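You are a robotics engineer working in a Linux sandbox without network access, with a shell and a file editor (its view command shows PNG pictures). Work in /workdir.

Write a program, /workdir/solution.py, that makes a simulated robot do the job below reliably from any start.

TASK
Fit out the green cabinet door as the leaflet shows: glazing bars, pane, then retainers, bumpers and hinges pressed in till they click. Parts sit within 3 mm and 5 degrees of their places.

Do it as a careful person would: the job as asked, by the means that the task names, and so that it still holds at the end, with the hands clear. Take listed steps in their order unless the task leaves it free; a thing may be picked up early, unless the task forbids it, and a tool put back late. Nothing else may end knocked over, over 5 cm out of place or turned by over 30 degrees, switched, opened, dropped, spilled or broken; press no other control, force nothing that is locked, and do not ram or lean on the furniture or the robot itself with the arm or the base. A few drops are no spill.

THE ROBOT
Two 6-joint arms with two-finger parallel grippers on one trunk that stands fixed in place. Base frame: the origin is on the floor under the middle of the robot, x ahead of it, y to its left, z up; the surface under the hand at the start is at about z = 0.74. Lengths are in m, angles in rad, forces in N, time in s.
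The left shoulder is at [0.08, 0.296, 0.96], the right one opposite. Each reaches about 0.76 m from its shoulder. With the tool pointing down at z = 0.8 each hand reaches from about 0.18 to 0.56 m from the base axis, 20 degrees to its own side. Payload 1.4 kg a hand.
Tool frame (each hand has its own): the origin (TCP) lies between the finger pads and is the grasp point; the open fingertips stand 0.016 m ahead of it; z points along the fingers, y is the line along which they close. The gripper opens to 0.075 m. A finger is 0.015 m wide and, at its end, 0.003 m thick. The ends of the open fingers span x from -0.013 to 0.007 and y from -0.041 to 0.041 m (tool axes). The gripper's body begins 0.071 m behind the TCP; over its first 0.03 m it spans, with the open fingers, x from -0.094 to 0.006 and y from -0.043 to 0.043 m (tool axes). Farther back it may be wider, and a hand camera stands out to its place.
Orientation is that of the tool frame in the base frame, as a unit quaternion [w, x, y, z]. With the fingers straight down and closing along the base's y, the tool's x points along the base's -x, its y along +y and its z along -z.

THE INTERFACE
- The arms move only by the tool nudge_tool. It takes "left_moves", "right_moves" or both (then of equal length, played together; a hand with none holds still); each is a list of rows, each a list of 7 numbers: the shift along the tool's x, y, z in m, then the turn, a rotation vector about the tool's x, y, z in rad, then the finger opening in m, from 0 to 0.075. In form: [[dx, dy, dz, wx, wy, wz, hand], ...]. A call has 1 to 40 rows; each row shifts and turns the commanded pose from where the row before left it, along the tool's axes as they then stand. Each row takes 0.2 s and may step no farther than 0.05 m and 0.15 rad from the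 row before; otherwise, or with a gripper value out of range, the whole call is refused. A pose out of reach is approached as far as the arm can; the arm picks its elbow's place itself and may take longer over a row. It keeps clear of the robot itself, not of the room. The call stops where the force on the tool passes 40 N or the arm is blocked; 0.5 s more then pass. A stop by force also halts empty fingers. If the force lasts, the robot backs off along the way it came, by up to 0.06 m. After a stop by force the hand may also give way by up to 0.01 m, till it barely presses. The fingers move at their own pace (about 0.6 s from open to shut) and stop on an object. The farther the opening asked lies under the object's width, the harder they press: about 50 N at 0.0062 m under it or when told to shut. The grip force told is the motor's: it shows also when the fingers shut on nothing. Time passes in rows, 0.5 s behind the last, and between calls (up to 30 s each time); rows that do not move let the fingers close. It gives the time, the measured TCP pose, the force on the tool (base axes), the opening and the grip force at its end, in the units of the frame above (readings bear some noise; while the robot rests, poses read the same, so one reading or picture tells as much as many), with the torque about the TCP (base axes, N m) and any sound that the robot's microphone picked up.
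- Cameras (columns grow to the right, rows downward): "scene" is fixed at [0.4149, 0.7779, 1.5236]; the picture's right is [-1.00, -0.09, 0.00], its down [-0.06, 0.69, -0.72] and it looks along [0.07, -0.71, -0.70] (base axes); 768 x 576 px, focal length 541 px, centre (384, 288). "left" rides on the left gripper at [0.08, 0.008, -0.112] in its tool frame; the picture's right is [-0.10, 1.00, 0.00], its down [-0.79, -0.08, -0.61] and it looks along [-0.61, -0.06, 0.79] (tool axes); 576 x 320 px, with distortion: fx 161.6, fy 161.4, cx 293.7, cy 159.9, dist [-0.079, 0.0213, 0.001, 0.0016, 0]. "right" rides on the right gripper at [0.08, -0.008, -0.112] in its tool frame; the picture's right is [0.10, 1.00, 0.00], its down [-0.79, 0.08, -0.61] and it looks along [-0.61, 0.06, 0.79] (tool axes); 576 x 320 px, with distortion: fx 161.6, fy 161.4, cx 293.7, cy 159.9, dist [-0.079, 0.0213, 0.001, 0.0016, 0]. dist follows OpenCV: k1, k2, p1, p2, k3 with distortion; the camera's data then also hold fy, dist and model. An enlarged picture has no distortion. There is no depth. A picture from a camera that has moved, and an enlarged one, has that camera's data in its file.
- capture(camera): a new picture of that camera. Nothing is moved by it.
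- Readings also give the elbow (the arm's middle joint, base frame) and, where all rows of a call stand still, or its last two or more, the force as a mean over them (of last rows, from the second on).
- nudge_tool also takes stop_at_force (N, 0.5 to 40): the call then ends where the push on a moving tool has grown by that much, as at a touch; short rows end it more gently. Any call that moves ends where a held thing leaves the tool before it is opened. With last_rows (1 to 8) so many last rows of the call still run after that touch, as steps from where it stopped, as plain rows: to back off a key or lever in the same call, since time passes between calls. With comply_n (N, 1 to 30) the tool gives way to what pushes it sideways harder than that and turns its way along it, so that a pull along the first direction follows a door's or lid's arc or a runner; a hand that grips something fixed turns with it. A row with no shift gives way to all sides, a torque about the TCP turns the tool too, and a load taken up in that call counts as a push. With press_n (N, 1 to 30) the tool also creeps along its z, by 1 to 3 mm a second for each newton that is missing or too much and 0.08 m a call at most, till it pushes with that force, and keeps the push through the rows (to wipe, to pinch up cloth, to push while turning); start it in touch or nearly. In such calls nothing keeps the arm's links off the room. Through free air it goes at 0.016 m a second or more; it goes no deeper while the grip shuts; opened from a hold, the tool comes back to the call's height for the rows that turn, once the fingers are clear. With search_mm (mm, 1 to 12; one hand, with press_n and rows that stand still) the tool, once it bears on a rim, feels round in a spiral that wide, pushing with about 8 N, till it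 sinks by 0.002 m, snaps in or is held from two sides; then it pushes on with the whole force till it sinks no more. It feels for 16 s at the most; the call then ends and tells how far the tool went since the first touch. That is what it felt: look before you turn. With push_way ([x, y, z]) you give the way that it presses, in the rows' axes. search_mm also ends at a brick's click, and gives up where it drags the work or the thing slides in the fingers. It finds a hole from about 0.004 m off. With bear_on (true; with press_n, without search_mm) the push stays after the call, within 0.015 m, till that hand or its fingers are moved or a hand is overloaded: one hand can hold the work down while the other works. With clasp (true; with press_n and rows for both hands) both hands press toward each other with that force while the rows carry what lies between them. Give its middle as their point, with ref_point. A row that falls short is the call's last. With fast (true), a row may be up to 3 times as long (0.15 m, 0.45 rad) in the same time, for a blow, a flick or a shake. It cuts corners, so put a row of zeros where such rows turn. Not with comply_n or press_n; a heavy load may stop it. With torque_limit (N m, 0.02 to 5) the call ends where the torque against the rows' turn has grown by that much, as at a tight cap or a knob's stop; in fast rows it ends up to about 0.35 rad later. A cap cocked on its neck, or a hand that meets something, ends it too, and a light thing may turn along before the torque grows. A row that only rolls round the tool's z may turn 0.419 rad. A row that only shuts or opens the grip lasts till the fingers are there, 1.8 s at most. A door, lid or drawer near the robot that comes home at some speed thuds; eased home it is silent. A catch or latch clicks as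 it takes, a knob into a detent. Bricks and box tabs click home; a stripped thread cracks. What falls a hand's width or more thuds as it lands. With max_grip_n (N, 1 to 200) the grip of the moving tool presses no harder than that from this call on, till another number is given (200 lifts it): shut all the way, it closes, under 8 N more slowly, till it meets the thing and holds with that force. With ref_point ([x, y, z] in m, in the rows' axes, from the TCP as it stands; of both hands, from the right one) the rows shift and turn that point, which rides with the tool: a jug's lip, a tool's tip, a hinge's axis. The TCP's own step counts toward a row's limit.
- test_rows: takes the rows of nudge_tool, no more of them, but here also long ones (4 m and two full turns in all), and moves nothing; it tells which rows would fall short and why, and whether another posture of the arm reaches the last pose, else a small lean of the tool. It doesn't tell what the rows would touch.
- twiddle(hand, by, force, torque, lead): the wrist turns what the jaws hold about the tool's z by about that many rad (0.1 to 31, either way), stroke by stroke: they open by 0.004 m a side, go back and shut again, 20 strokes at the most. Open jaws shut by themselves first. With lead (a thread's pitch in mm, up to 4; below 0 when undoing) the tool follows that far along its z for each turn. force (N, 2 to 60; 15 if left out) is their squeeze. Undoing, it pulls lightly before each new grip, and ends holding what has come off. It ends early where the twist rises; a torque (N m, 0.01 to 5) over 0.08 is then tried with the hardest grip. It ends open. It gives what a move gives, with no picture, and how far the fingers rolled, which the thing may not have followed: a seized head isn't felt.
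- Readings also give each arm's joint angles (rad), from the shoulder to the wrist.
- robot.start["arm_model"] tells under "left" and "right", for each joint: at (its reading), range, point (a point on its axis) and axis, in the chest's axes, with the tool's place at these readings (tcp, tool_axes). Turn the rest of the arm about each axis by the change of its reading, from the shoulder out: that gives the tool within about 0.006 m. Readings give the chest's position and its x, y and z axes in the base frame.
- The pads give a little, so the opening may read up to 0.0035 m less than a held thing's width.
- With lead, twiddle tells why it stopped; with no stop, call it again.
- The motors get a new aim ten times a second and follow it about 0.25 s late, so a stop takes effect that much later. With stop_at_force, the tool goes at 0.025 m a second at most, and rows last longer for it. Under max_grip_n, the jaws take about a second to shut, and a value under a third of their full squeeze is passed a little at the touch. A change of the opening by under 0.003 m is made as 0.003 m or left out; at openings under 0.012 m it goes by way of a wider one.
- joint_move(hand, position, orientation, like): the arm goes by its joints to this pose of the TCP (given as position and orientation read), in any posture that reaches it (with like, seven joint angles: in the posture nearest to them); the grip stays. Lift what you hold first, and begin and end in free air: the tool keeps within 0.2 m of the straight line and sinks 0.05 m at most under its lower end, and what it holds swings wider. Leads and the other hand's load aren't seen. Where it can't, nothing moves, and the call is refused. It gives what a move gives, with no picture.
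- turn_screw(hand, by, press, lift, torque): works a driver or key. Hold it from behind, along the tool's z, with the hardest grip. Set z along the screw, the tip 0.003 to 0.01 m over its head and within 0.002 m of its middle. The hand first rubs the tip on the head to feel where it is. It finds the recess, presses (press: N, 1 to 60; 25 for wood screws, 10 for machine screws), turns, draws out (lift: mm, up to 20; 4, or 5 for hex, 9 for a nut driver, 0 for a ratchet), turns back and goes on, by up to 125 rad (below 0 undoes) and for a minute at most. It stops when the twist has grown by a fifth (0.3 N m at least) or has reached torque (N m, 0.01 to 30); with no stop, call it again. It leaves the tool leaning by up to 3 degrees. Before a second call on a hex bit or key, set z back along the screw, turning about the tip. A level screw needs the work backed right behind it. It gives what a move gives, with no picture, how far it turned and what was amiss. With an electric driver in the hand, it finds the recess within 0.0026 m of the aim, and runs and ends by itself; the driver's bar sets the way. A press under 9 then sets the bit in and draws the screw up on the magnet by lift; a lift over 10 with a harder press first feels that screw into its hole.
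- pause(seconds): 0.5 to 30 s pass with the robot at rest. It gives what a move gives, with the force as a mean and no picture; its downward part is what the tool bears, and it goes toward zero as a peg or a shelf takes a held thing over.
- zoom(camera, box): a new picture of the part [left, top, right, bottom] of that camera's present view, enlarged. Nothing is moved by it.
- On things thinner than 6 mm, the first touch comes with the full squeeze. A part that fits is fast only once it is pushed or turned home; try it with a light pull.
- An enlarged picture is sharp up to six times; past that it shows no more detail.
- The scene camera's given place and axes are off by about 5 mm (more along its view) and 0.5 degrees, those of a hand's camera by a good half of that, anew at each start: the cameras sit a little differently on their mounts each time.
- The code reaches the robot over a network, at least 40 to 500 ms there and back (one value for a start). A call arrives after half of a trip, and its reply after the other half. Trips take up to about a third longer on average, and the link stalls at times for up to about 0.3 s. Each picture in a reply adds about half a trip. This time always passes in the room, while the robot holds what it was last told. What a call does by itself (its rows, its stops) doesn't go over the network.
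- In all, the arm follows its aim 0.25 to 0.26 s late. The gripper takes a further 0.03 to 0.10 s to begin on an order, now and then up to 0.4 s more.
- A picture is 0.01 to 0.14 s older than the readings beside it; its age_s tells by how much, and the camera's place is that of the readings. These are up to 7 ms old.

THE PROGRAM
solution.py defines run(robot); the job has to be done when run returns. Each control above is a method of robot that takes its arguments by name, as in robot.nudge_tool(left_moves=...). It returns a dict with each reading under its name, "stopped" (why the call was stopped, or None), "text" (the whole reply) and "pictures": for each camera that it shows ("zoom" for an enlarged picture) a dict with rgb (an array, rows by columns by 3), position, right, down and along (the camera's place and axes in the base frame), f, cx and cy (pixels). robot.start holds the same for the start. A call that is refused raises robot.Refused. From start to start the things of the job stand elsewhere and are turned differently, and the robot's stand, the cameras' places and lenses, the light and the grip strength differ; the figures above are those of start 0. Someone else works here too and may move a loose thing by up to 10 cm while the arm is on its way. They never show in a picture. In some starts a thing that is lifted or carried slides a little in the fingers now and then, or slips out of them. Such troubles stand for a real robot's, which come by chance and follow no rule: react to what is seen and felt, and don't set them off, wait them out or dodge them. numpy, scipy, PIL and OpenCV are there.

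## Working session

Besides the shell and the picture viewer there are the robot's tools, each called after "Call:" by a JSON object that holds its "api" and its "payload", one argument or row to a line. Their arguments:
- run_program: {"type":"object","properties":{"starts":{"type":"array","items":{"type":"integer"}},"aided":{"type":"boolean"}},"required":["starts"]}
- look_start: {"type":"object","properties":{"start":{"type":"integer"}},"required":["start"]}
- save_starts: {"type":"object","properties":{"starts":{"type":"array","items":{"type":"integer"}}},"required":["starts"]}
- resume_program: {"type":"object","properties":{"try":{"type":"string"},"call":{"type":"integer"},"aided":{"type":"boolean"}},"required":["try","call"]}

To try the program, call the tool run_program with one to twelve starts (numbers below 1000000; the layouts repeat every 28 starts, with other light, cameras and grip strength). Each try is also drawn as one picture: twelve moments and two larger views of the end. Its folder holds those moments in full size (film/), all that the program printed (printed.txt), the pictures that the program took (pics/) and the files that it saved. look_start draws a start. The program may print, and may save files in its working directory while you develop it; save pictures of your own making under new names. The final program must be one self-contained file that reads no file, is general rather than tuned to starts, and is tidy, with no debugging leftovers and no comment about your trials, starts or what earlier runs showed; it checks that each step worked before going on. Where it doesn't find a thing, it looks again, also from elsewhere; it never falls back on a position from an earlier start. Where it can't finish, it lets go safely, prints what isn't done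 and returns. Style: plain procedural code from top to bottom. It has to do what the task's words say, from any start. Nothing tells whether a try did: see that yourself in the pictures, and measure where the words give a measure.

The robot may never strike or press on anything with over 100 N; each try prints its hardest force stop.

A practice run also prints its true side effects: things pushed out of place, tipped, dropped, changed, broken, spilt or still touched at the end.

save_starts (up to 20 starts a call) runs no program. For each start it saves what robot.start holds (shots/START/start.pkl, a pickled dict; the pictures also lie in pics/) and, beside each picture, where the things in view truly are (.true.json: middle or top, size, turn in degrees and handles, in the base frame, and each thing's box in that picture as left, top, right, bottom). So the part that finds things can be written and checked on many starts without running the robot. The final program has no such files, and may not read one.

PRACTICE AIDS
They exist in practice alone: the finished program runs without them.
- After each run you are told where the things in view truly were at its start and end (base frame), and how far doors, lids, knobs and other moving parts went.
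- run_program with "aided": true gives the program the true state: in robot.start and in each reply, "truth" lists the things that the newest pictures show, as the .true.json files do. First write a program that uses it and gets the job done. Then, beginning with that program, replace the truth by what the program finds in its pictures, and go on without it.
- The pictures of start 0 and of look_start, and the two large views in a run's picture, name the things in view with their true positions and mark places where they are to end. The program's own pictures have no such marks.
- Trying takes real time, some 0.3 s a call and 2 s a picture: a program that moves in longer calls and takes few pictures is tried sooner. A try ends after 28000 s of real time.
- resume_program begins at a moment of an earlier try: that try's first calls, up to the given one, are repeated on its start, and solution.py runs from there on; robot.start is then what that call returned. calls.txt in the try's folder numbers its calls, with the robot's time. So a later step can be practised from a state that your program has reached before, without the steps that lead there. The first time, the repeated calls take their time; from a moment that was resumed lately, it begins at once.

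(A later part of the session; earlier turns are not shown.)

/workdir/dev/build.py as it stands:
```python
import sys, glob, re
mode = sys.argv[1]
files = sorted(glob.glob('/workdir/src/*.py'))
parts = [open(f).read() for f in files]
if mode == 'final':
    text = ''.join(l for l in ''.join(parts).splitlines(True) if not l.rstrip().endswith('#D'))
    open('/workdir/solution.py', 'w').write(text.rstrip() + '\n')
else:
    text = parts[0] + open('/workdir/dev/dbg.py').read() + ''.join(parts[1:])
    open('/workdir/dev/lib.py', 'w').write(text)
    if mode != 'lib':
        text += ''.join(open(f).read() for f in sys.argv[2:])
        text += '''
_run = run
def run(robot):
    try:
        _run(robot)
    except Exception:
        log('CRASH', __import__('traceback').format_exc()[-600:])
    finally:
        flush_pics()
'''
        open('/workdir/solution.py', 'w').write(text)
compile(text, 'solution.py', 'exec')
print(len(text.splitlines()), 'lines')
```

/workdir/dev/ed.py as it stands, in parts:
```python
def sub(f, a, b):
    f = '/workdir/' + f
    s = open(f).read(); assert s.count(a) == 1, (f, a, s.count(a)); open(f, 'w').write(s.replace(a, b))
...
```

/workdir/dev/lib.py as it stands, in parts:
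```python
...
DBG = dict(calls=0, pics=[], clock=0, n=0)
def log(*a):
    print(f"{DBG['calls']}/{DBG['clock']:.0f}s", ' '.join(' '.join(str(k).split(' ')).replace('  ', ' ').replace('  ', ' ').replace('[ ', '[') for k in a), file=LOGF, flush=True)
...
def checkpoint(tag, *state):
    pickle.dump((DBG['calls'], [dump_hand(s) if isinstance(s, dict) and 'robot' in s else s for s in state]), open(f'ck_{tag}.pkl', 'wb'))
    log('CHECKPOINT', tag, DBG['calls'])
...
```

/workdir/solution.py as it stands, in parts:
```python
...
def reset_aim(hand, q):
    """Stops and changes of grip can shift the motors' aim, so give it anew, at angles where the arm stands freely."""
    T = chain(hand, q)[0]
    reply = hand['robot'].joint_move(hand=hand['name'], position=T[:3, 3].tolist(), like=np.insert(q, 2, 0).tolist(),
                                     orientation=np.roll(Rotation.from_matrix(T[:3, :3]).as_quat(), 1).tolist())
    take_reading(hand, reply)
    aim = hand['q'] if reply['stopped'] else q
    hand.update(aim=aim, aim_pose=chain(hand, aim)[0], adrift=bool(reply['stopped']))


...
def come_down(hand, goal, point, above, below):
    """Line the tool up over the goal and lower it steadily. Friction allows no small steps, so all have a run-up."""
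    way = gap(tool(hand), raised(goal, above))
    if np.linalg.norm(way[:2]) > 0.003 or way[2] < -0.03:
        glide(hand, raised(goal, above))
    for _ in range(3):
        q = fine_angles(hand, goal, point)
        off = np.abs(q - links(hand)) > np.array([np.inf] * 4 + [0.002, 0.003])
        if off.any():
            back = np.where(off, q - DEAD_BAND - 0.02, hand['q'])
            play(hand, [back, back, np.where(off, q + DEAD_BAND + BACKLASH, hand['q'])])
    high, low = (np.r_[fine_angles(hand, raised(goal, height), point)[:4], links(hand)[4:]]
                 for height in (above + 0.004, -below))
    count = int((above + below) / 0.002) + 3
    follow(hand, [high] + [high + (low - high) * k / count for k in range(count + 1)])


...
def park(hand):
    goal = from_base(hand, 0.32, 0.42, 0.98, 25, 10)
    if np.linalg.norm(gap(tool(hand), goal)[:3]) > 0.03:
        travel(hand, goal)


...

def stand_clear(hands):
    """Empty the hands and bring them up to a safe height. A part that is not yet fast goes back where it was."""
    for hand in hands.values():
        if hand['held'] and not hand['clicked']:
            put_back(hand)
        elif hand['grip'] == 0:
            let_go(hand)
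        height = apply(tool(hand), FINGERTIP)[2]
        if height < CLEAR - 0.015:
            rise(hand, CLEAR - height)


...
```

```bash
cd /workdir; grep -l "IndexError\|TypeError" runs/0[3-6]*/log.txt runs/0[3-6]*/printed.txt; grep -h -B4 "IndexError" runs/0[3-6]*/log.txt runs/0[3-6]*/printed.txt | cut -c1-160; grep -l "no long bar was found\|no bumper was found\|a pose is out of reach" runs/0[3-6]*/log.txt
```

```text
runs/044_start59/log.txt
runs/054_start56/printed.txt
runs/054_start57/printed.txt
runs/054_start58/printed.txt
runs/054_start59/printed.txt
runs/054_start60/printed.txt
runs/054_start61/printed.txt
runs/054_start62/printed.txt
runs/054_start63/printed.txt
109/157s CRASH Traceback (most recent call last):
 File "solution.py", line 1622, in run
 place = facing(hand, kind, found[0]['pose'])
        ~~~~~^^^
IndexError: list index out of range
runs/030_start17/log.txt
runs/031_start38/log.txt
runs/033_start59/log.txt
runs/034_start67/log.txt
runs/049_start59/log.txt
runs/049_start63/log.txt
```

```bash
cd /workdir/dev; PYTHONPATH=. python3 - <<'E'
from ed import *
A='/workdir/src/a_math.py'
s=open(A).read()
open(A,'w').write('''"""Fit out the green cabinet door: glazing bars, pane, retainers, bumpers and hinges.

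Each hand first finds the door with its own camera and learns from it what the arm's readings get wrong. Each part is
then found by matching its shape to the pictures, picked up, eased into its place under a light load and, if it is one
that clicks, pressed until the click is heard. A step that fails raises Trouble, and the part is looked for anew.
"""
'''+s)
sub(C,"""    reply = hand['robot'].joint_move(hand=hand['name'], position=T[:3, 3].tolist(), like=np.insert(q, 2, 0).tolist(),
                                     orientation=np.roll(Rotation.from_matrix(T[:3, :3]).as_quat(), 1).tolist())
""","""    orientation = np.roll(Rotation.from_matrix(T[:3, :3]).as_quat(), 1)
    try:
        reply = hand['robot'].joint_move(hand=hand['name'], position=T[:3, 3].tolist(),
                                         orientation=orientation.tolist(), like=np.insert(q, 2, 0).tolist())
    except hand['robot'].Refused:
        return
""")
s=open(H).read()
i=s.index("    try:\n        stand_clear(hands)\n        for hand in hands.values():\n            park(hand)")
s=s[:i]+"""    for _ in range(3):
        try:
            stand_clear(hands)
            for hand in hands.values():
                park(hand)
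            break
        except (Trouble, robot.Refused) as trouble:
            print('The hands are not clear: %s.' % trouble)
"""
open(H,'w').write(s)
E
cd ..; python3 dev/build.py final; awk 'length>120{print FILENAME": "FNR": "length}' solution.py; tail -32 solution.py
```

```text
1520 lines
            print('Trying again: %s.' % trouble)
            staged = None
            for hand in hands.values():
                hand.update(mishaps=hand['mishaps'] + 1, wary=True)
    raise Trouble('the %s could not be fitted' % kind['name'])


STEPS = ([('left', 'long bar', flat(0, 0, NOTCH * MM, -np.pi / 2))]
         + [('left', 'short bar', flat(0, y * MM, NOTCH * MM)) for y in SHORT_BARS]
         + [('right', 'pane', flat(0, 0, LEDGE * MM, np.pi / 2))]
         + [('left', 'retainer', flat(x * MM, y * MM, 0.012)) for x, y in RETAINER_HOLES]
         + [('left', 'bumper', flat(x * MM, y * MM, 0.0115)) for x, y in BUMPER_HOLES]
         + [(name, 'hinge', flat(x * MM, y * MM, 0.010)) for name, (x, y) in zip(('right', 'left'), CUPS)])


def run(robot):
    hands = {name: make_hand(robot, name) for name in ('left', 'right')}
    fitted = []
    try:
        for name in ('right', 'left'):
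            get_bearings(take_turn(hands, name))
        for name, part, target in STEPS:
            if not fit_part(hands, name, KINDS[part], target, fitted):
                print('Not done: a %s is in its hole but did not click.' % part)
    except (Trouble, robot.Refused) as trouble:
        print('Stopped: %s. Not done: %s.' % (trouble, ', '.join(part for _, part, _ in STEPS[len(fitted):])))
    try:
        stand_clear(hands)
        for hand in hands.values():
            park(hand)
    except (Trouble, robot.Refused) as trouble:
        print('The hands are not parked: %s.' % trouble)Traceback (most recent call last):
  File "<stdin>", line 20, in <module>
FileNotFoundError: [Errno 2] No such file or directory: 'src/h_run.py'
```

```bash
cd /workdir; python3 - <<'E'
H='src/h_run.py'
s=open(H).read()
i=s.index("    try:\n        stand_clear(hands)\n        for hand in hands.values():\n            park(hand)")
s=s[:i]+"""    for _ in range(3):
        try:
            stand_clear(hands)
            for hand in hands.values():
                park(hand)
            break
        except (Trouble, robot.Refused) as trouble:
            print('The hands are not clear: %s.' % trouble)
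"""
open(H,'w').write(s)
E
python3 dev/build.py final; awk 'length>120{print FILENAME": "FNR": "length}' solution.py; head -8 solution.py; grep -n -A14 "^def reset_aim" solution.py; tail -12 solution.py; cp solution.py dev/final_063.py
```

```text
1522 lines
"""Fit out the green cabinet door: glazing bars, pane, retainers, bumpers and hinges.

Each hand first finds the door with its own camera and learns from it what the arm's readings get wrong. Each part is
then found by matching its shape to the pictures, picked up, eased into its place under a light load and, if it is one
that clicks, pressed until the click is heard. A step that fails raises Trouble, and the part is looked for anew.
"""
import cv2
import numpy as np
399:def reset_aim(hand, q):
400-    """Stops and changes of grip can shift the motors' aim, so give it anew, at angles where the arm stands freely."""
401-    T = chain(hand, q)[0]
402-    orientation = np.roll(Rotation.from_matrix(T[:3, :3]).as_quat(), 1)
403-    try:
404-        reply = hand['robot'].joint_move(hand=hand['name'], position=T[:3, 3].tolist(),
405-                                         orientation=orientation.tolist(), like=np.insert(q, 2, 0).tolist())
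406-    except hand['robot'].Refused:
407-        return
408-    take_reading(hand, reply)
409-    aim = hand['q'] if reply['stopped'] else q
410-    hand.update(aim=aim, aim_pose=chain(hand, aim)[0], adrift=bool(reply['stopped']))
411-
412-
413-def travel(hand, goal):
            if not fit_part(hands, name, KINDS[part], target, fitted):
                print('Not done: a %s is in its hole but did not click.' % part)
    except (Trouble, robot.Refused) as trouble:
        print('Stopped: %s. Not done: %s.' % (trouble, ', '.join(part for _, part, _ in STEPS[len(fitted):])))
    for _ in range(3):
        try:
            stand_clear(hands)
            for hand in hands.values():
                park(hand)
            break
        except (Trouble, robot.Refused) as trouble:
            print('The hands are not clear: %s.' % trouble)
```

Call:
{"api": "run_program", "payload": {
  "starts": [20,21,22,23]
}}

```text
start 20: the program ran to its end; ended at 826 s after 608 calls; force stops 0; side effects: none; picture: runs/063_start20/film.png
truly, at the start (base frame, m): long glazing bar middle [0.485, 0.186, 0.746], turned -4.0 degrees; short glazing bar middle [0.479, 0.241, 0.746], turned -93.0 degrees; short glazing bar middle [0.406, 0.28, 0.746], turned -87.0 degrees; clear pane middle [0.458, -0.389, 0.757], turned -28.0 degrees; glass retainer middle [0.43, 0.437, 0.758], turned -92.0 degrees; glass retainer middle [0.482, 0.435, 0.758], turned -92.0 degrees; glass retainer middle [0.534, 0.433, 0.758], turned -92.0 degrees; glass retainer middle [0.429, 0.389, 0.758], turned -92.0 degrees; stem bumper middle [0.481, 0.387, 0.757], turned -92.0 degrees; stem bumper middle [0.533, 0.385, 0.757], turned -92.0 degrees; cup hinge middle [0.701, 0.282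, 0.78], turned -114.0 degrees; cup hinge middle [0.635, 0.391, 0.78], turned -108.0 degrees; green door frame middle [0.535, -0.05, 0.751], turned -90.0 degrees; fittings block middle [0.482, 0.411, 0.748], turned -92.0 degrees
truly, at the end (base frame, m): long glazing bar middle [0.535, -0.05, 0.751], turned -90.0 degrees; short glazing bar middle [0.535, -0.092, 0.751], turned -90.0 degrees; short glazing bar middle [0.535, -0.01, 0.751], turned -90.0 degrees; clear pane middle [0.535, -0.05, 0.774], turned 90.0 degrees; glass retainer middle [0.622, -0.051, 0.765], turned -144.0 degrees; glass retainer middle [0.535, 0.086, 0.765], turned -135.0 degrees; glass retainer middle [0.448, -0.051, 0.765], turned -150.0 degrees; glass retainer middle [0.535, -0.188, 0.765], turned -154.0 degrees; stem bumper middle [0.43, -0.206, 0.763], turned -156.0 degrees; stem bumper middle [0.43, 0.104, 0.763], turned -130.0 degrees; cup hinge middle [0.642, 0.059, 0.79], turned -90.0 degrees; cup hinge middle [0.642, -0.161, 0.79], turned -90.0 degrees; fittings block middle [0.476, 0.41, 0.748], turned -92.0 degrees

start 21: the program ran to its end; ended at 960 s after 671 calls; force stops 0; side effects: none; picture: runs/063_start21/film.png
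truly, at the start (base frame, m): long glazing bar middle [0.496, 0.193, 0.746], turned -1.0 degrees; short glazing bar middle [0.413, 0.248, 0.746], turned -94.0 degrees; short glazing bar middle [0.495, 0.289, 0.746], turned -90.0 degrees; clear pane middle [0.485, -0.387, 0.757], turned 27.0 degrees; glass retainer middle [0.372, 0.427, 0.758], turned -110.0 degrees; glass retainer middle [0.421, 0.409, 0.758], turned -110.0 degrees; glass retainer middle [0.47, 0.391, 0.758], turned -110.0 degrees; glass retainer middle [0.356, 0.382, 0.758], turned -110.0 degrees; stem bumper middle [0.404, 0.364, 0.757], turned -110.0 degrees; stem bumper middle [0.453, 0.346, 0.757], turned -110.0 degrees; cup hinge middle [0.633, 0.271, 0.78], turned -85.0 degrees; cup hinge middle [0.72, 0.375, 0.78], turned -120.0 degrees; green door frame middle [0.535, -0.05, 0.751], turned -90.0 degrees; fittings block middle [0.413, 0.386, 0.748], turned -110.0 degrees
truly, at the end (base frame, m): long glazing bar middle [0.535, -0.049, 0.751], turned -90.0 degrees; short glazing bar middle [0.535, -0.008, 0.751], turned -90.0 degrees; short glazing bar middle [0.534, -0.09, 0.751], turned -90.0 degrees; clear pane middle [0.535, -0.05, 0.774], turned 90.0 degrees; glass retainer middle [0.622, -0.049, 0.765], turned -164.0 degrees; glass retainer middle [0.535, 0.088, 0.765], turned -152.0 degrees; glass retainer middle [0.448, -0.05, 0.765], turned -165.0 degrees; glass retainer middle [0.535, -0.186, 0.765], turned -171.0 degrees; stem bumper middle [0.43, -0.205, 0.763], turned -172.0 degrees; stem bumper middle [0.43, 0.105, 0.763], turned -145.0 degrees; cup hinge middle [0.642, -0.159, 0.79], turned -90.0 degrees; cup hinge middle [0.642, 0.061, 0.79], turned -90.0 degrees;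 fittings block middle [0.412, 0.386, 0.748], turned -111.0 degrees
Trying again: the short bar has slid too far in the fingers.
Trying again: a part slipped out of the right hand.
Trying again: the left arm was stopped.

start 22: the program ran to its end; ended at 1088 s after 736 calls; force stops 0; side effects: none; picture: runs/063_start22/film.png
truly, at the start (base frame, m): long glazing bar middle [0.495, 0.191, 0.746], turned -2.0 degrees; short glazing bar middle [0.559, 0.243, 0.746], turned -99.0 degrees; short glazing bar middle [0.507, 0.308, 0.746], turned -93.0 degrees; clear pane middle [0.425, -0.371, 0.757], turned 9.0 degrees; glass retainer middle [0.433, 0.41, 0.758], turned -81.0 degrees; glass retainer middle [0.484, 0.418, 0.758], turned -81.0 degrees; glass retainer middle [0.535, 0.427, 0.758], turned -81.0 degrees; glass retainer middle [0.441, 0.362, 0.758], turned -81.0 degrees; stem bumper middle [0.492, 0.371, 0.757], turned -81.0 degrees; stem bumper middle [0.543, 0.38, 0.757], turned -81.0 degrees; cup hinge middle [0.707, 0.169, 0.78], turned -100.0 degrees; cup hinge middle [0.647, 0.351, 0.78], turned -56.0 degrees; green door frame middle [0.535, -0.05, 0.751], turned -90.0 degrees; fittings block middle [0.488, 0.395, 0.748], turned -81.0 degrees
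truly, at the end (base frame, m): long glazing bar middle [0.535, -0.05, 0.751], turned -90.0 degrees; short glazing bar middle [0.535, -0.009, 0.751], turned -90.0 degrees; short glazing bar middle [0.535, -0.091, 0.751], turned -90.0 degrees; clear pane middle [0.536, -0.049, 0.774], turned 90.0 degrees; glass retainer middle [0.622, -0.05, 0.765], turned -127.0 degrees; glass retainer middle [0.535, 0.087, 0.765], turned -119.0 degrees; glass retainer middle [0.448, -0.05, 0.765], turned -139.0 degrees; glass retainer middle [0.535, -0.187, 0.765], turned -132.0 degrees; stem bumper middle [0.43, -0.205, 0.763], turned -137.0 degrees; stem bumper middle [0.43, 0.105, 0.763], turned -112.0 degrees; cup hinge middle [0.642, -0.16, 0.79], turned -90.0 degrees; cup hinge middle [0.642, 0.06, 0.79], turned -90.0 degrees; fittings block middle [0.481, 0.395, 0.748], turned -80.0 degrees
Trying again: a part slipped out of the left hand.

start 23: the program ran to its end; ended at 910 s after 635 calls; force stops 0; side effects: none; picture: runs/063_start23/film.png
truly, at the start (base frame, m): long glazing bar middle [0.434, 0.185, 0.746], turned 0.0 degrees; short glazing bar middle [0.583, 0.231, 0.746], turned -82.0 degrees; short glazing bar middle [0.411, 0.248, 0.746], turned -111.0 degrees; clear pane middle [0.438, -0.397, 0.757], turned -5.0 degrees; glass retainer middle [0.467, 0.456, 0.758], turned -123.0 degrees; glass retainer middle [0.51, 0.428, 0.758], turned -123.0 degrees; glass retainer middle [0.554, 0.4, 0.758], turned -123.0 degrees; glass retainer middle [0.441, 0.416, 0.758], turned -123.0 degrees; stem bumper middle [0.484, 0.388, 0.757], turned -123.0 degrees; stem bumper middle [0.528, 0.359, 0.757], turned -123.0 degrees; cup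 hinge middle [0.707, 0.241, 0.78], turned -96.0 degrees; cup hinge middle [0.697, 0.336, 0.78], turned -91.0 degrees; green door frame middle [0.535, -0.05, 0.751], turned -90.0 degrees; fittings block middle [0.497, 0.408, 0.748], turned -123.0 degrees
truly, at the end (base frame, m): long glazing bar middle [0.535, -0.051, 0.751], turned -90.0 degrees; short glazing bar middle [0.535, -0.01, 0.751], turned -90.0 degrees; short glazing bar middle [0.536, -0.092, 0.751], turned -90.0 degrees; clear pane middle [0.536, -0.051, 0.774], turned 90.0 degrees; glass retainer middle [0.622, -0.05, 0.765], turned -178.0 degrees; glass retainer middle [0.535, 0.087, 0.765], turned -164.0 degrees; glass retainer middle [0.448, -0.051, 0.765], turned -178.0 degrees; glass retainer middle [0.535, -0.187, 0.765], turned 173.0 degrees; stem bumper middle [0.43, -0.206, 0.763], turned 172.0 degrees; stem bumper middle [0.43, 0.104, 0.763], turned -159.0 degrees; cup hinge middle [0.642, 0.06, 0.79], turned -89.0 degrees; cup hinge middle [0.643, -0.16, 0.79], turned -91.0 degrees; fittings block middle [0.49, 0.407, 0.748], turned -123.0 degrees
```

View /workdir/runs/063_start21/film.png

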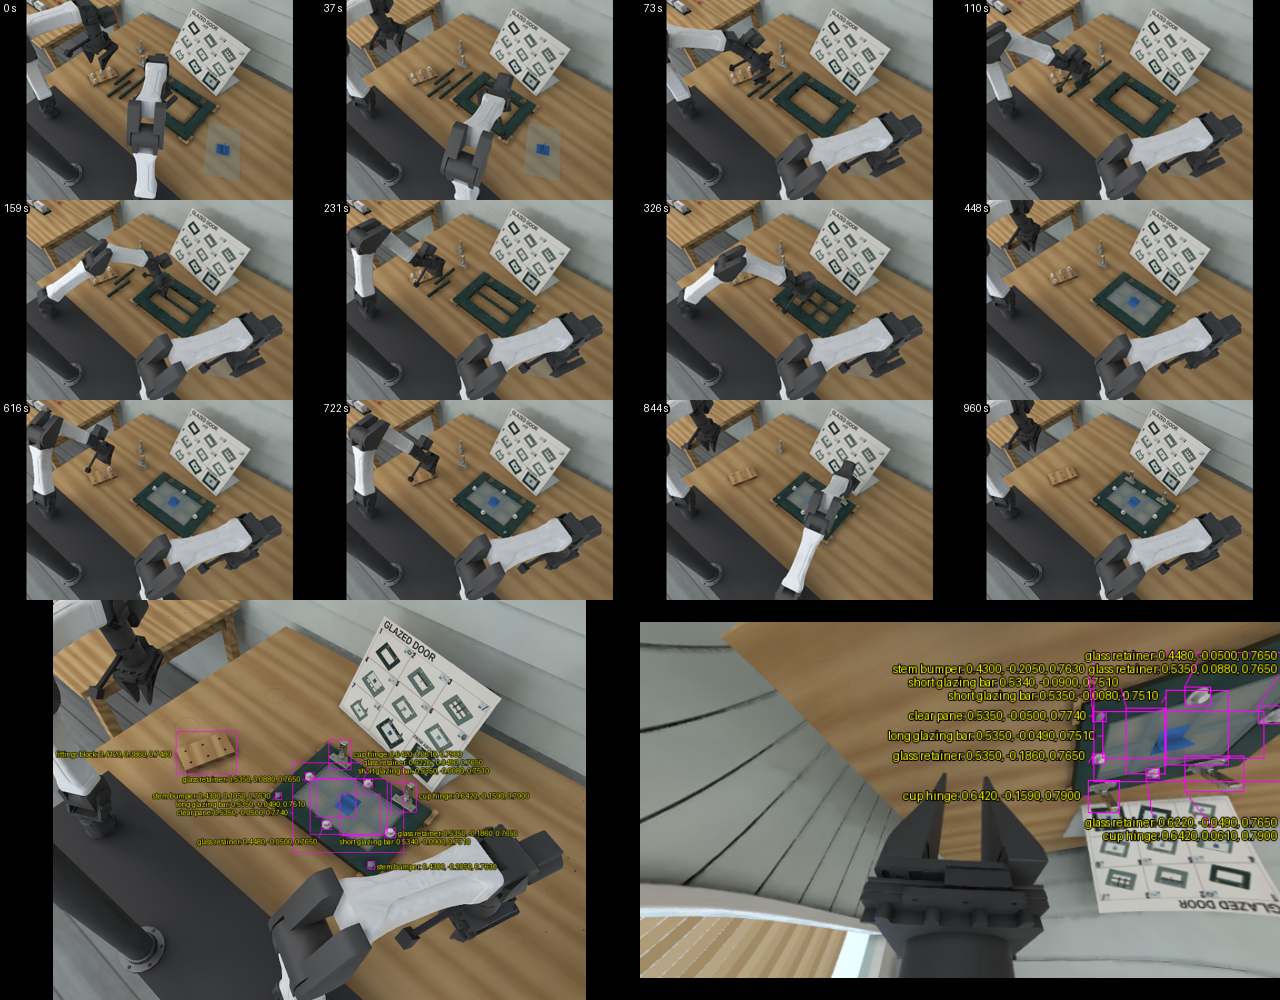

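```bash
cd /workdir; ls runs/063_start21; awk '{print $4}' runs/063_start21/calls.txt | sort | uniq -c; grep -n "joint_move" runs/063_start21/calls.txt | tr '\n' ';' | cut -c1-1500; awk 'NF>4' runs/063_start21/calls.txt | head
```

```text
calls.txt
film
film.png
pics
printed.txt
solution.py
     41 joint_move
    405 nudge_tool
     20 test_rows
    205 zoom
64:64 93.7 s joint_move;75:75 109.8 s joint_move;122:122 167.1 s joint_move;140:140 194.8 s joint_move;152:152 214.0 s joint_move;171:171 240.7 s joint_move;204:204 281.0 s joint_move;227:227 310.9 s joint_move;262:262 354.0 s joint_move;268:268 363.7 s joint_move;282:282 383.8 s joint_move;287:287 389.4 s joint_move;298:298 404.2 s joint_move;323:323 442.4 s joint_move;329:329 453.5 s joint_move;344:344 475.3 s joint_move;357:357 498.5 s joint_move;362:362 505.1 s joint_move;379:379 531.7 s joint_move;393:393 557.3 s joint_move;398:398 564.0 s joint_move;413:413 584.9 s joint_move;429:429 607.4 s joint_move;447:447 630.8 s joint_move;462:462 653.0 s joint_move;467:467 659.7 s joint_move;482:482 680.4 s joint_move;502:502 709.8 s joint_move;517:517 731.2 s joint_move;536:536 758.0 s joint_move;543:543 766.4 s joint_move;555:555 782.3 s joint_move;567:567 801.9 s joint_move;571:571 808.7 s joint_move;587:587 830.0 s joint_move;604:604 855.0 s joint_move;606:606 857.5 s joint_move;611:611 864.3 s joint_move;635:635 900.8 s joint_move;653:653 928.1 s joint_move;670:670 955.3 s joint_move;
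```

Call:
{"api": "run_program", "payload": {
  "starts": [24,25,26,27,132,133,134,135]
}}

```text
start 24: the program ran to its end; ended at 1221 s after 697 calls; force stops 0; side effects: cup hinge1 is still touched; picture: runs/064_start24/film.png
truly, at the start (base frame, m): long glazing bar middle [0.474, 0.202, 0.746], turned 2.0 degrees; short glazing bar middle [0.461, 0.257, 0.746], turned -88.0 degrees; short glazing bar middle [0.495, 0.289, 0.746], turned -90.0 degrees; clear pane middle [0.455, -0.368, 0.757], turned 19.0 degrees; glass retainer middle [0.403, 0.393, 0.758], turned -79.0 degrees; glass retainer middle [0.454, 0.402, 0.758], turned -79.0 degrees; glass retainer middle [0.505, 0.412, 0.758], turned -79.0 degrees; glass retainer middle [0.412, 0.345, 0.758], turned -79.0 degrees; stem bumper middle [0.463, 0.355, 0.757], turned -79.0 degrees; stem bumper middle [0.514, 0.365, 0.757], turned -79.0 degrees; cup hinge middle [0.646, 0.26, 0.78], turned -104.0 degrees; cup hinge middle [0.725, 0.263, 0.78], turned -126.0 degrees; green door frame middle [0.535, -0.05, 0.751], turned -90.0 degrees; fittings block middle [0.458, 0.379, 0.748], turned -79.0 degrees
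truly, at the end (base frame, m): long glazing bar middle [0.535, -0.05, 0.751], turned -90.0 degrees; short glazing bar middle [0.535, -0.091, 0.751], turned -90.0 degrees; short glazing bar middle [0.535, -0.009, 0.751], turned -90.0 degrees; clear pane middle [0.536, -0.051, 0.774], turned 90.0 degrees; glass retainer middle [0.622, -0.05, 0.765], turned -126.0 degrees; glass retainer middle [0.536, 0.087, 0.765], turned -116.0 degrees; glass retainer middle [0.448, -0.05, 0.765], turned -134.0 degrees; glass retainer middle [0.534, -0.187, 0.765], turned -126.0 degrees; stem bumper middle [0.429, -0.204, 0.763], turned -138.0 degrees; stem bumper middle [0.431, 0.106, 0.763], turned -113.0 degrees; cup hinge middle [0.642, -0.16, 0.79], turned -90.0 degrees; cup hinge middle [0.718, 0.258, 0.78], turned -126.0 degrees; fittings block middle [0.456, 0.379, 0.748], turned -80.0 degrees; leaflet middle [0.846, -0.041, 0.873], turned -79.0 degrees; green door frame middle [0.535, -0.05, 0.751], turned -90.0 degrees
Trying again: a part slipped out of the right hand.
Trying again: a pose is out of reach.
Trying again: a pose is out of reach.
Trying again: a pose is out of reach.
Trying again: a pose is out of reach.
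Trying again: a pose is out of reach.
Trying again: a pose is out of reach.
Trying again: a pose is out of reach.
Trying again: a pose is out of reach.
Trying again: a pose is out of reach.
Trying again: a pose is out of reach.
Stopped: the hinge could not be fitted. Not done: hinge.
The hands are not clear: a pose is out of reach.
The hands are not clear: a pose is out of reach.
The hands are not clear: a pose is out of reach.

start 25: the program ran to its end; ended at 841 s after 611 calls; force stops 0; side effects: none; picture: runs/064_start25/film.png
truly, at the start (base frame, m): long glazing bar middle [0.546, 0.177, 0.746], turned 2.0 degrees; short glazing bar middle [0.468, 0.218, 0.746], turned -85.0 degrees; short glazing bar middle [0.602, 0.291, 0.746], turned -92.0 degrees; clear pane middle [0.546, -0.391, 0.757], turned 17.0 degrees; glass retainer middle [0.349, 0.419, 0.758], turned -101.0 degrees; glass retainer middle [0.4, 0.409, 0.758], turned -101.0 degrees; glass retainer middle [0.451, 0.399, 0.758], turned -101.0 degrees; glass retainer middle [0.34, 0.372, 0.758], turned -101.0 degrees; stem bumper middle [0.391, 0.362, 0.757], turned -101.0 degrees; stem bumper middle [0.442, 0.352, 0.757], turned -101.0 degrees; cup hinge middle [0.732, 0.146, 0.78], turned -75.0 degrees; cup hinge middle [0.557, 0.384, 0.78], turned -111.0 degrees; fittings block middle [0.396, 0.385, 0.748], turned -101.0 degrees; green door frame middle [0.535, -0.05, 0.751], turned -90.0 degrees
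truly, at the end (base frame, m): long glazing bar middle [0.534, -0.049, 0.751], turned -90.0 degrees; short glazing bar middle [0.534, -0.09, 0.751], turned -90.0 degrees; short glazing bar middle [0.534, -0.008, 0.751], turned -90.0 degrees; clear pane middle [0.535, -0.049, 0.774], turned 90.0 degrees; glass retainer middle [0.621, -0.049, 0.765], turned -154.0 degrees; glass retainer middle [0.534, 0.088, 0.765], turned -145.0 degrees; glass retainer middle [0.447, -0.049, 0.765], turned -159.0 degrees; glass retainer middle [0.534, -0.186, 0.765], turned -178.0 degrees; stem bumper middle [0.429, -0.204, 0.763], turned -168.0 degrees; stem bumper middle [0.429, 0.106, 0.763], turned -138.0 degrees; cup hinge middle [0.641, 0.061, 0.79], turned -90.0 degrees; cup hinge middle [0.641, -0.159, 0.79], turned -90.0 degrees; fittings block middle [0.394, 0.385, 0.748], turned -101.0 degrees
Trying again: the short bar is no longer where it was.

start 26: the program ran to its end; ended at 926 s after 636 calls; force stops 0; side effects: none; picture: runs/064_start26/film.png
truly, at the start (base frame, m): long glazing bar middle [0.493, 0.176, 0.746], turned 0.0 degrees; short glazing bar middle [0.462, 0.258, 0.746], turned -90.0 degrees; short glazing bar middle [0.468, 0.302, 0.746], turned -88.0 degrees; clear pane middle [0.474, -0.369, 0.757], turned 3.0 degrees; glass retainer middle [0.459, 0.454, 0.758], turned -112.0 degrees; glass retainer middle [0.507, 0.434, 0.758], turned -112.0 degrees; glass retainer middle [0.555, 0.415, 0.758], turned -112.0 degrees; glass retainer middle [0.441, 0.409, 0.758], turned -112.0 degrees; stem bumper middle [0.489, 0.39, 0.757], turned -112.0 degrees; stem bumper middle [0.537, 0.37, 0.757], turned -112.0 degrees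; cup hinge middle [0.661, 0.258, 0.78], turned -77.0 degrees; cup hinge middle [0.706, 0.376, 0.78], turned -70.0 degrees; green door frame middle [0.535, -0.05, 0.751], turned -90.0 degrees; fittings block middle [0.498, 0.412, 0.748], turned -112.0 degrees
truly, at the end (base frame, m): long glazing bar middle [0.535, -0.049, 0.751], turned -90.0 degrees; short glazing bar middle [0.534, -0.091, 0.751], turned -90.0 degrees; short glazing bar middle [0.535, -0.008, 0.751], turned -90.0 degrees; clear pane middle [0.534, -0.05, 0.774], turned 90.0 degrees; glass retainer middle [0.621, -0.05, 0.765], turned -167.0 degrees; glass retainer middle [0.534, 0.087, 0.765], turned -155.0 degrees; glass retainer middle [0.447, -0.05, 0.765], turned -169.0 degrees; glass retainer middle [0.534, -0.187, 0.765], turned -177.0 degrees; stem bumper middle [0.429, -0.205, 0.763], turned -177.0 degrees; stem bumper middle [0.429, 0.105, 0.763], turned -150.0 degrees; cup hinge middle [0.641, -0.16, 0.79], turned -91.0 degrees; cup hinge middle [0.641, 0.06, 0.79], turned -90.0 degrees; fittings block middle [0.488, 0.41, 0.748], turned -113.0 degrees

start 27: the program ran to its end; ended at 811 s after 609 calls; force stops 0; side effects: none; picture: runs/064_start27/film.png
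truly, at the start (base frame, m): long glazing bar middle [0.56, 0.193, 0.746], turned 1.0 degrees; short glazing bar middle [0.435, 0.234, 0.746], turned -88.0 degrees; short glazing bar middle [0.541, 0.283, 0.746], turned -92.0 degrees; clear pane middle [0.415, -0.364, 0.757], turned 10.0 degrees; glass retainer middle [0.365, 0.422, 0.758], turned -105.0 degrees; glass retainer middle [0.415, 0.409, 0.758], turned -105.0 degrees; glass retainer middle [0.465, 0.395, 0.758], turned -105.0 degrees; glass retainer middle [0.352, 0.376, 0.758], turned -105.0 degrees; stem bumper middle [0.402, 0.362, 0.757], turned -105.0 degrees; stem bumper middle [0.453, 0.348, 0.757], turned -105.0 degrees; cup hinge middle [0.734, 0.263, 0.78], turned -118.0 degrees; cup hinge middle [0.686, 0.371, 0.78], turned -60.0 degrees; fittings block middle [0.409, 0.385, 0.748], turned -105.0 degrees; green door frame middle [0.535, -0.05, 0.751], turned -90.0 degrees
truly, at the end (base frame, m): long glazing bar middle [0.535, -0.049, 0.751], turned -90.0 degrees; short glazing bar middle [0.535, -0.09, 0.751], turned -90.0 degrees; short glazing bar middle [0.535, -0.008, 0.751], turned -90.0 degrees; clear pane middle [0.534, -0.049, 0.774], turned 90.0 degrees; glass retainer middle [0.621, -0.049, 0.765], turned -150.0 degrees; glass retainer middle [0.534, 0.088, 0.765], turned -147.0 degrees; glass retainer middle [0.447, -0.049, 0.765], turned -162.0 degrees; glass retainer middle [0.534, -0.186, 0.765], turned -165.0 degrees; stem bumper middle [0.429, -0.204, 0.763], turned -168.0 degrees; stem bumper middle [0.429, 0.106, 0.763], turned -140.0 degrees; cup hinge middle [0.642, 0.061, 0.79], turned -90.0 degrees; cup hinge middle [0.642, -0.159, 0.79], turned -90.0 degrees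; fittings block middle [0.408, 0.387, 0.748], turned -106.0 degrees

start 132: the program ran to its end; ended at 933 s after 623 calls; force stops 0; side effects: none; picture: runs/064_start132/film.png
truly, at the start (base frame, m): long glazing bar middle [0.485, 0.186, 0.746], turned -4.0 degrees; short glazing bar middle [0.479, 0.241, 0.746], turned -93.0 degrees; short glazing bar middle [0.406, 0.28, 0.746], turned -87.0 degrees; clear pane middle [0.458, -0.389, 0.757], turned -28.0 degrees; glass retainer middle [0.43, 0.437, 0.758], turned -92.0 degrees; glass retainer middle [0.482, 0.435, 0.758], turned -92.0 degrees; glass retainer middle [0.534, 0.433, 0.758], turned -92.0 degrees; glass retainer middle [0.429, 0.389, 0.758], turned -92.0 degrees; stem bumper middle [0.481, 0.387, 0.757], turned -92.0 degrees; stem bumper middle [0.533, 0.385, 0.757], turned -92.0 degrees; cup hinge middle [0.701, 0.282, 0.78], turned -114.0 degrees; cup hinge middle [0.635, 0.391, 0.78], turned -108.0 degrees; green door frame middle [0.535, -0.05, 0.751], turned -90.0 degrees; fittings block middle [0.482, 0.411, 0.748], turned -92.0 degrees
truly, at the end (base frame, m): long glazing bar middle [0.535, -0.05, 0.751], turned -90.0 degrees; short glazing bar middle [0.535, -0.091, 0.751], turned -90.0 degrees; short glazing bar middle [0.535, -0.009, 0.751], turned -90.0 degrees; clear pane middle [0.535, -0.051, 0.774], turned 90.0 degrees; glass retainer middle [0.622, -0.05, 0.765], turned -146.0 degrees; glass retainer middle [0.535, 0.087, 0.765], turned -134.0 degrees; glass retainer middle [0.448, -0.05, 0.765], turned -149.0 degrees; glass retainer middle [0.534, -0.187, 0.765], turned -144.0 degrees; stem bumper middle [0.429, -0.205, 0.763], turned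 -155.0 degrees; stem bumper middle [0.43, 0.105, 0.763], turned -128.0 degrees; cup hinge middle [0.642, 0.06, 0.79], turned -90.0 degrees; cup hinge middle [0.642, -0.16, 0.79], turned -90.0 degrees; fittings block middle [0.477, 0.411, 0.748], turned -92.0 degrees

start 133: the program ran to its end; ended at 1101 s after 622 calls; force stops 0; side effects: none; picture: runs/064_start133/film.png
truly, at the start (base frame, m): long glazing bar middle [0.496, 0.193, 0.746], turned -1.0 degrees; short glazing bar middle [0.413, 0.248, 0.746], turned -94.0 degrees; short glazing bar middle [0.495, 0.289, 0.746], turned -90.0 degrees; clear pane middle [0.485, -0.387, 0.757], turned 27.0 degrees; glass retainer middle [0.372, 0.427, 0.758], turned -110.0 degrees; glass retainer middle [0.421, 0.409, 0.758], turned -110.0 degrees; glass retainer middle [0.47, 0.391, 0.758], turned -110.0 degrees; glass retainer middle [0.356, 0.382, 0.758], turned -110.0 degrees; stem bumper middle [0.404, 0.364, 0.757], turned -110.0 degrees; stem bumper middle [0.453, 0.346, 0.757], turned -110.0 degrees; cup hinge middle [0.633, 0.271, 0.78], turned -85.0 degrees; cup hinge middle [0.72, 0.375, 0.78], turned -120.0 degrees; fittings block middle [0.413, 0.386, 0.748], turned -110.0 degrees; green door frame middle [0.535, -0.05, 0.751], turned -90.0 degrees
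truly, at the end (base frame, m): long glazing bar middle [0.534, -0.05, 0.751], turned -90.0 degrees; short glazing bar middle [0.535, -0.009, 0.751], turned -90.0 degrees; short glazing bar middle [0.534, -0.091, 0.751], turned -90.0 degrees; clear pane middle [0.535, -0.05, 0.774], turned 90.0 degrees; glass retainer middle [0.621, -0.05, 0.765], turned -166.0 degrees; glass retainer middle [0.534, 0.087, 0.765], turned -152.0 degrees; glass retainer middle [0.447, -0.05, 0.765], turned -165.0 degrees; glass retainer middle [0.534, -0.187, 0.765], turned -167.0 degrees; stem bumper middle [0.429, -0.205, 0.763], turned -174.0 degrees; stem bumper middle [0.429, 0.105, 0.763], turned -146.0 degrees; cup hinge middle [0.641, -0.16, 0.79], turned -90.0 degrees; cup hinge middle [0.641, 0.06, 0.79], turned -89.0 degrees; fittings block middle [0.411, 0.387, 0.748], turned -113.0 degrees

start 134: the program ran to its end; ended at 885 s after 622 calls; force stops 0; side effects: none; picture: runs/064_start134/film.png
truly, at the start (base frame, m): long glazing bar middle [0.495, 0.191, 0.746], turned -2.0 degrees; short glazing bar middle [0.559, 0.243, 0.746], turned -99.0 degrees; short glazing bar middle [0.507, 0.308, 0.746], turned -93.0 degrees; clear pane middle [0.425, -0.371, 0.757], turned 9.0 degrees; glass retainer middle [0.433, 0.41, 0.758], turned -81.0 degrees; glass retainer middle [0.484, 0.418, 0.758], turned -81.0 degrees; glass retainer middle [0.535, 0.427, 0.758], turned -81.0 degrees; glass retainer middle [0.441, 0.362, 0.758], turned -81.0 degrees; stem bumper middle [0.492, 0.371, 0.757], turned -81.0 degrees; stem bumper middle [0.543, 0.38, 0.757], turned -81.0 degrees; cup hinge middle [0.707, 0.169, 0.78], turned -100.0 degrees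; cup hinge middle [0.647, 0.351, 0.78], turned -56.0 degrees; green door frame middle [0.535, -0.05, 0.751], turned -90.0 degrees; fittings block middle [0.488, 0.395, 0.748], turned -81.0 degrees
truly, at the end (base frame, m): long glazing bar middle [0.535, -0.05, 0.751], turned -90.0 degrees; short glazing bar middle [0.535, -0.009, 0.751], turned -90.0 degrees; short glazing bar middle [0.535, -0.092, 0.751], turned -90.0 degrees; clear pane middle [0.535, -0.051, 0.774], turned 90.0 degrees; glass retainer middle [0.622, -0.05, 0.765], turned -127.0 degrees; glass retainer middle [0.535, 0.087, 0.765], turned -119.0 degrees; glass retainer middle [0.448, -0.051, 0.765], turned -135.0 degrees; glass retainer middle [0.535, -0.187, 0.765], turned -131.0 degrees; stem bumper middle [0.431, -0.206, 0.763], turned -146.0 degrees; cup hinge middle [0.642, 0.06, 0.79], turned -90.0 degrees; cup hinge middle [0.643, -0.16, 0.79], turned -90.0 degrees; fittings block middle [0.485, 0.397, 0.748], turned -80.0 degrees

start 135: the program ran to its end; ended at 825 s after 613 calls; force stops 0; side effects: none; picture: runs/064_start135/film.png
truly, at the start (base frame, m): long glazing bar middle [0.434, 0.185, 0.746], turned 0.0 degrees; short glazing bar middle [0.583, 0.23, 0.746], turned -82.0 degrees; short glazing bar middle [0.411, 0.248, 0.746], turned -111.0 degrees; clear pane middle [0.438, -0.397, 0.757], turned -5.0 degrees; glass retainer middle [0.467, 0.456, 0.758], turned -123.0 degrees; glass retainer middle [0.51, 0.428, 0.758], turned -123.0 degrees; glass retainer middle [0.554, 0.4, 0.758], turned -123.0 degrees; glass retainer middle [0.441, 0.416, 0.758], turned -123.0 degrees; stem bumper middle [0.484, 0.388, 0.757], turned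 -123.0 degrees; stem bumper middle [0.528, 0.359, 0.757], turned -123.0 degrees; cup hinge middle [0.707, 0.241, 0.78], turned -96.0 degrees; cup hinge middle [0.697, 0.335, 0.78], turned -91.0 degrees; green door frame middle [0.535, -0.05, 0.751], turned -90.0 degrees; fittings block middle [0.497, 0.408, 0.748], turned -123.0 degrees
truly, at the end (base frame, m): long glazing bar middle [0.535, -0.05, 0.751], turned -90.0 degrees; short glazing bar middle [0.535, -0.009, 0.751], turned -90.0 degrees; short glazing bar middle [0.534, -0.091, 0.751], turned -90.0 degrees; clear pane middle [0.534, -0.051, 0.774], turned 90.0 degrees; glass retainer middle [0.622, -0.05, 0.765], turned -179.0 degrees; glass retainer middle [0.534, 0.087, 0.765], turned -160.0 degrees; glass retainer middle [0.448, -0.05, 0.765], turned -173.0 degrees; glass retainer middle [0.535, -0.187, 0.765], turned 172.0 degrees; stem bumper middle [0.43, -0.205, 0.763], turned 171.0 degrees; stem bumper middle [0.429, 0.105, 0.763], turned -157.0 degrees; cup hinge middle [0.642, 0.06, 0.79], turned -90.0 degrees; cup hinge middle [0.642, -0.16, 0.79], turned -90.0 degrees; fittings block middle [0.489, 0.408, 0.748], turned -124.0 degrees
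```

```bash
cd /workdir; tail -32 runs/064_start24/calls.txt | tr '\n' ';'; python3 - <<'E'
import cv2,glob
im=cv2.imread('runs/064_start24/film.png'); cv2.imwrite('/tmp/m.png', im[600:])
print(sorted(glob.glob('runs/064_start24/pics/*.png'))[-5:])
E
```

```text
666 1164.6 s nudge_tool;667 1165.1 s zoom;668 1168.2 s nudge_tool;669 1169.3 s joint_move;670 1173.5 s nudge_tool;671 1173.9 s zoom;672 1176.9 s nudge_tool;673 1177.3 s zoom;674 1179.4 s test_rows;675 1183.0 s nudge_tool;676 1185.1 s nudge_tool;677 1185.5 s zoom;678 1187.9 s nudge_tool;679 1188.3 s zoom;680 1189.9 s nudge_tool;681 1191.6 s nudge_tool;682 1193.1 s nudge_tool;683 1194.8 s nudge_tool;684 1197.4 s nudge_tool;685 1199.1 s nudge_tool;686 1200.8 s nudge_tool;687 1203.0 s nudge_tool;688 1204.3 s joint_move;689 1206.0 s nudge_tool;690 1208.3 s nudge_tool;691 1209.9 s nudge_tool;692 1211.4 s nudge_tool;693 1213.0 s nudge_tool;694 1214.7 s nudge_tool;695 1218.2 s nudge_tool;696 1219.3 s nudge_tool;697 1220.9 s nudge_tool;['runs/064_start24/pics/728_zoom.png', 'runs/064_start24/pics/732_zoom.png', 'runs/064_start24/pics/734_zoom.png', 'runs/064_start24/pics/738_zoom.png', 'runs/064_start24/pics/740_zoom.png']
```

View /tmp/m.png

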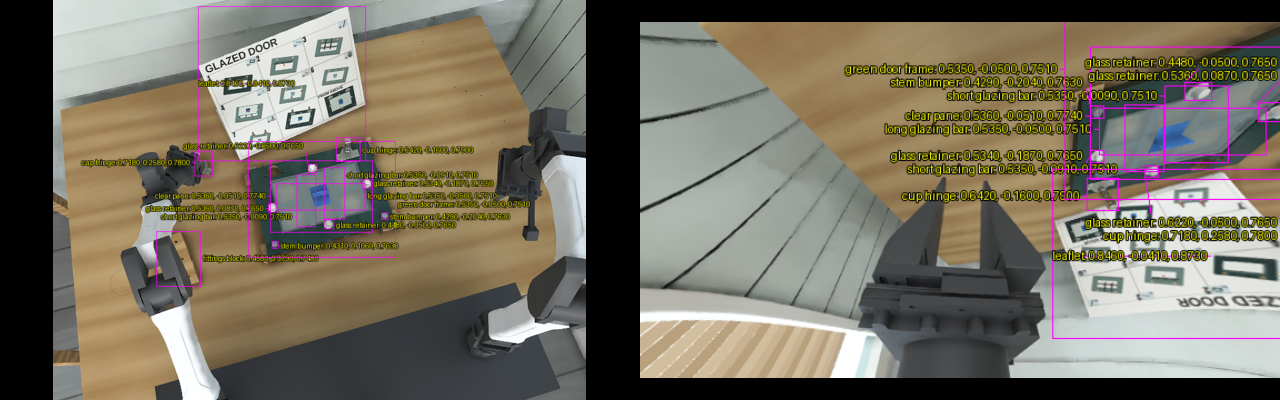

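```bash
cd /workdir; python3 - <<'E'
H='src/h_run.py'
s=open(H).read()
s=s.replace("            print('Trying again: %s.' % trouble)\n","            log('  where', ' < '.join(f.name for f in __import__('traceback').extract_tb(trouble.__traceback__)[::-1]), [h['q'] * 1e3 for h in hands.values()]); checkpoint('trouble%d' % DBG['calls'], *hands.values(), fitted)  #D\n            print('Trying again: %s.' % trouble)\n")
open(H,'w').write(s)
E
python3 dev/build.py dev
```

```text
1645 lines
```

Call:
{"api": "run_program", "payload": {
  "starts": [24],
  "aided": true
}}

```text
start 24: the program ran to its end; ended at 1921 s after 1050 calls; force stops 0; side effects: none; picture: runs/065_start24/film.png
truly, at the start (base frame, m): long glazing bar middle [0.474, 0.202, 0.746], turned 2.0 degrees; short glazing bar middle [0.461, 0.257, 0.746], turned -88.0 degrees; short glazing bar middle [0.495, 0.289, 0.746], turned -90.0 degrees; clear pane middle [0.455, -0.368, 0.757], turned 19.0 degrees; glass retainer middle [0.403, 0.393, 0.758], turned -79.0 degrees; glass retainer middle [0.454, 0.402, 0.758], turned -79.0 degrees; glass retainer middle [0.505, 0.412, 0.758], turned -79.0 degrees; glass retainer middle [0.412, 0.345, 0.758], turned -79.0 degrees; stem bumper middle [0.463, 0.355, 0.757], turned -79.0 degrees; stem bumper middle [0.514, 0.365, 0.757], turned -79.0 degrees; cup hinge middle [0.646, 0.26, 0.78], turned -104.0 degrees; cup hinge middle [0.725, 0.263, 0.78], turned -126.0 degrees; green door frame middle [0.535, -0.05, 0.751], turned -90.0 degrees; fittings block middle [0.458, 0.379, 0.748], turned -79.0 degrees
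truly, at the end (base frame, m): long glazing bar middle [0.536, -0.05, 0.751], turned -90.0 degrees; short glazing bar middle [0.536, -0.009, 0.751], turned -90.0 degrees; short glazing bar middle [0.535, -0.091, 0.751], turned -90.0 degrees; clear pane middle [0.535, -0.05, 0.774], turned 90.0 degrees; glass retainer middle [0.622, -0.05, 0.765], turned -125.0 degrees; glass retainer middle [0.535, 0.087, 0.765], turned -118.0 degrees; glass retainer middle [0.448, -0.05, 0.765], turned -136.0 degrees; glass retainer middle [0.535, -0.187, 0.765], turned -126.0 degrees; stem bumper middle [0.43, -0.205, 0.763], turned -139.0 degrees; stem bumper middle [0.431, 0.105, 0.763], turned -113.0 degrees; cup hinge middle [0.643, -0.16, 0.79], turned -90.0 degrees; cup hinge middle [0.756, 0.185, 0.758], turned -158.0 degrees; fittings block middle [0.457, 0.378, 0.748], turned -80.0 degrees
Trying again: a pose is out of reach.
Trying again: a part slipped out of the left hand.
Trying again: no toppled hinge was found.
Trying again: no hinge was found.
Trying again: no hinge was found.
Trying again: no toppled hinge was found.
Trying again: no hinge was found.
Trying again: no hinge was found.
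Trying again: no toppled hinge was found.
Trying again: no hinge was found.
Stopped: the hinge could not be fitted. Not done: hinge.
```

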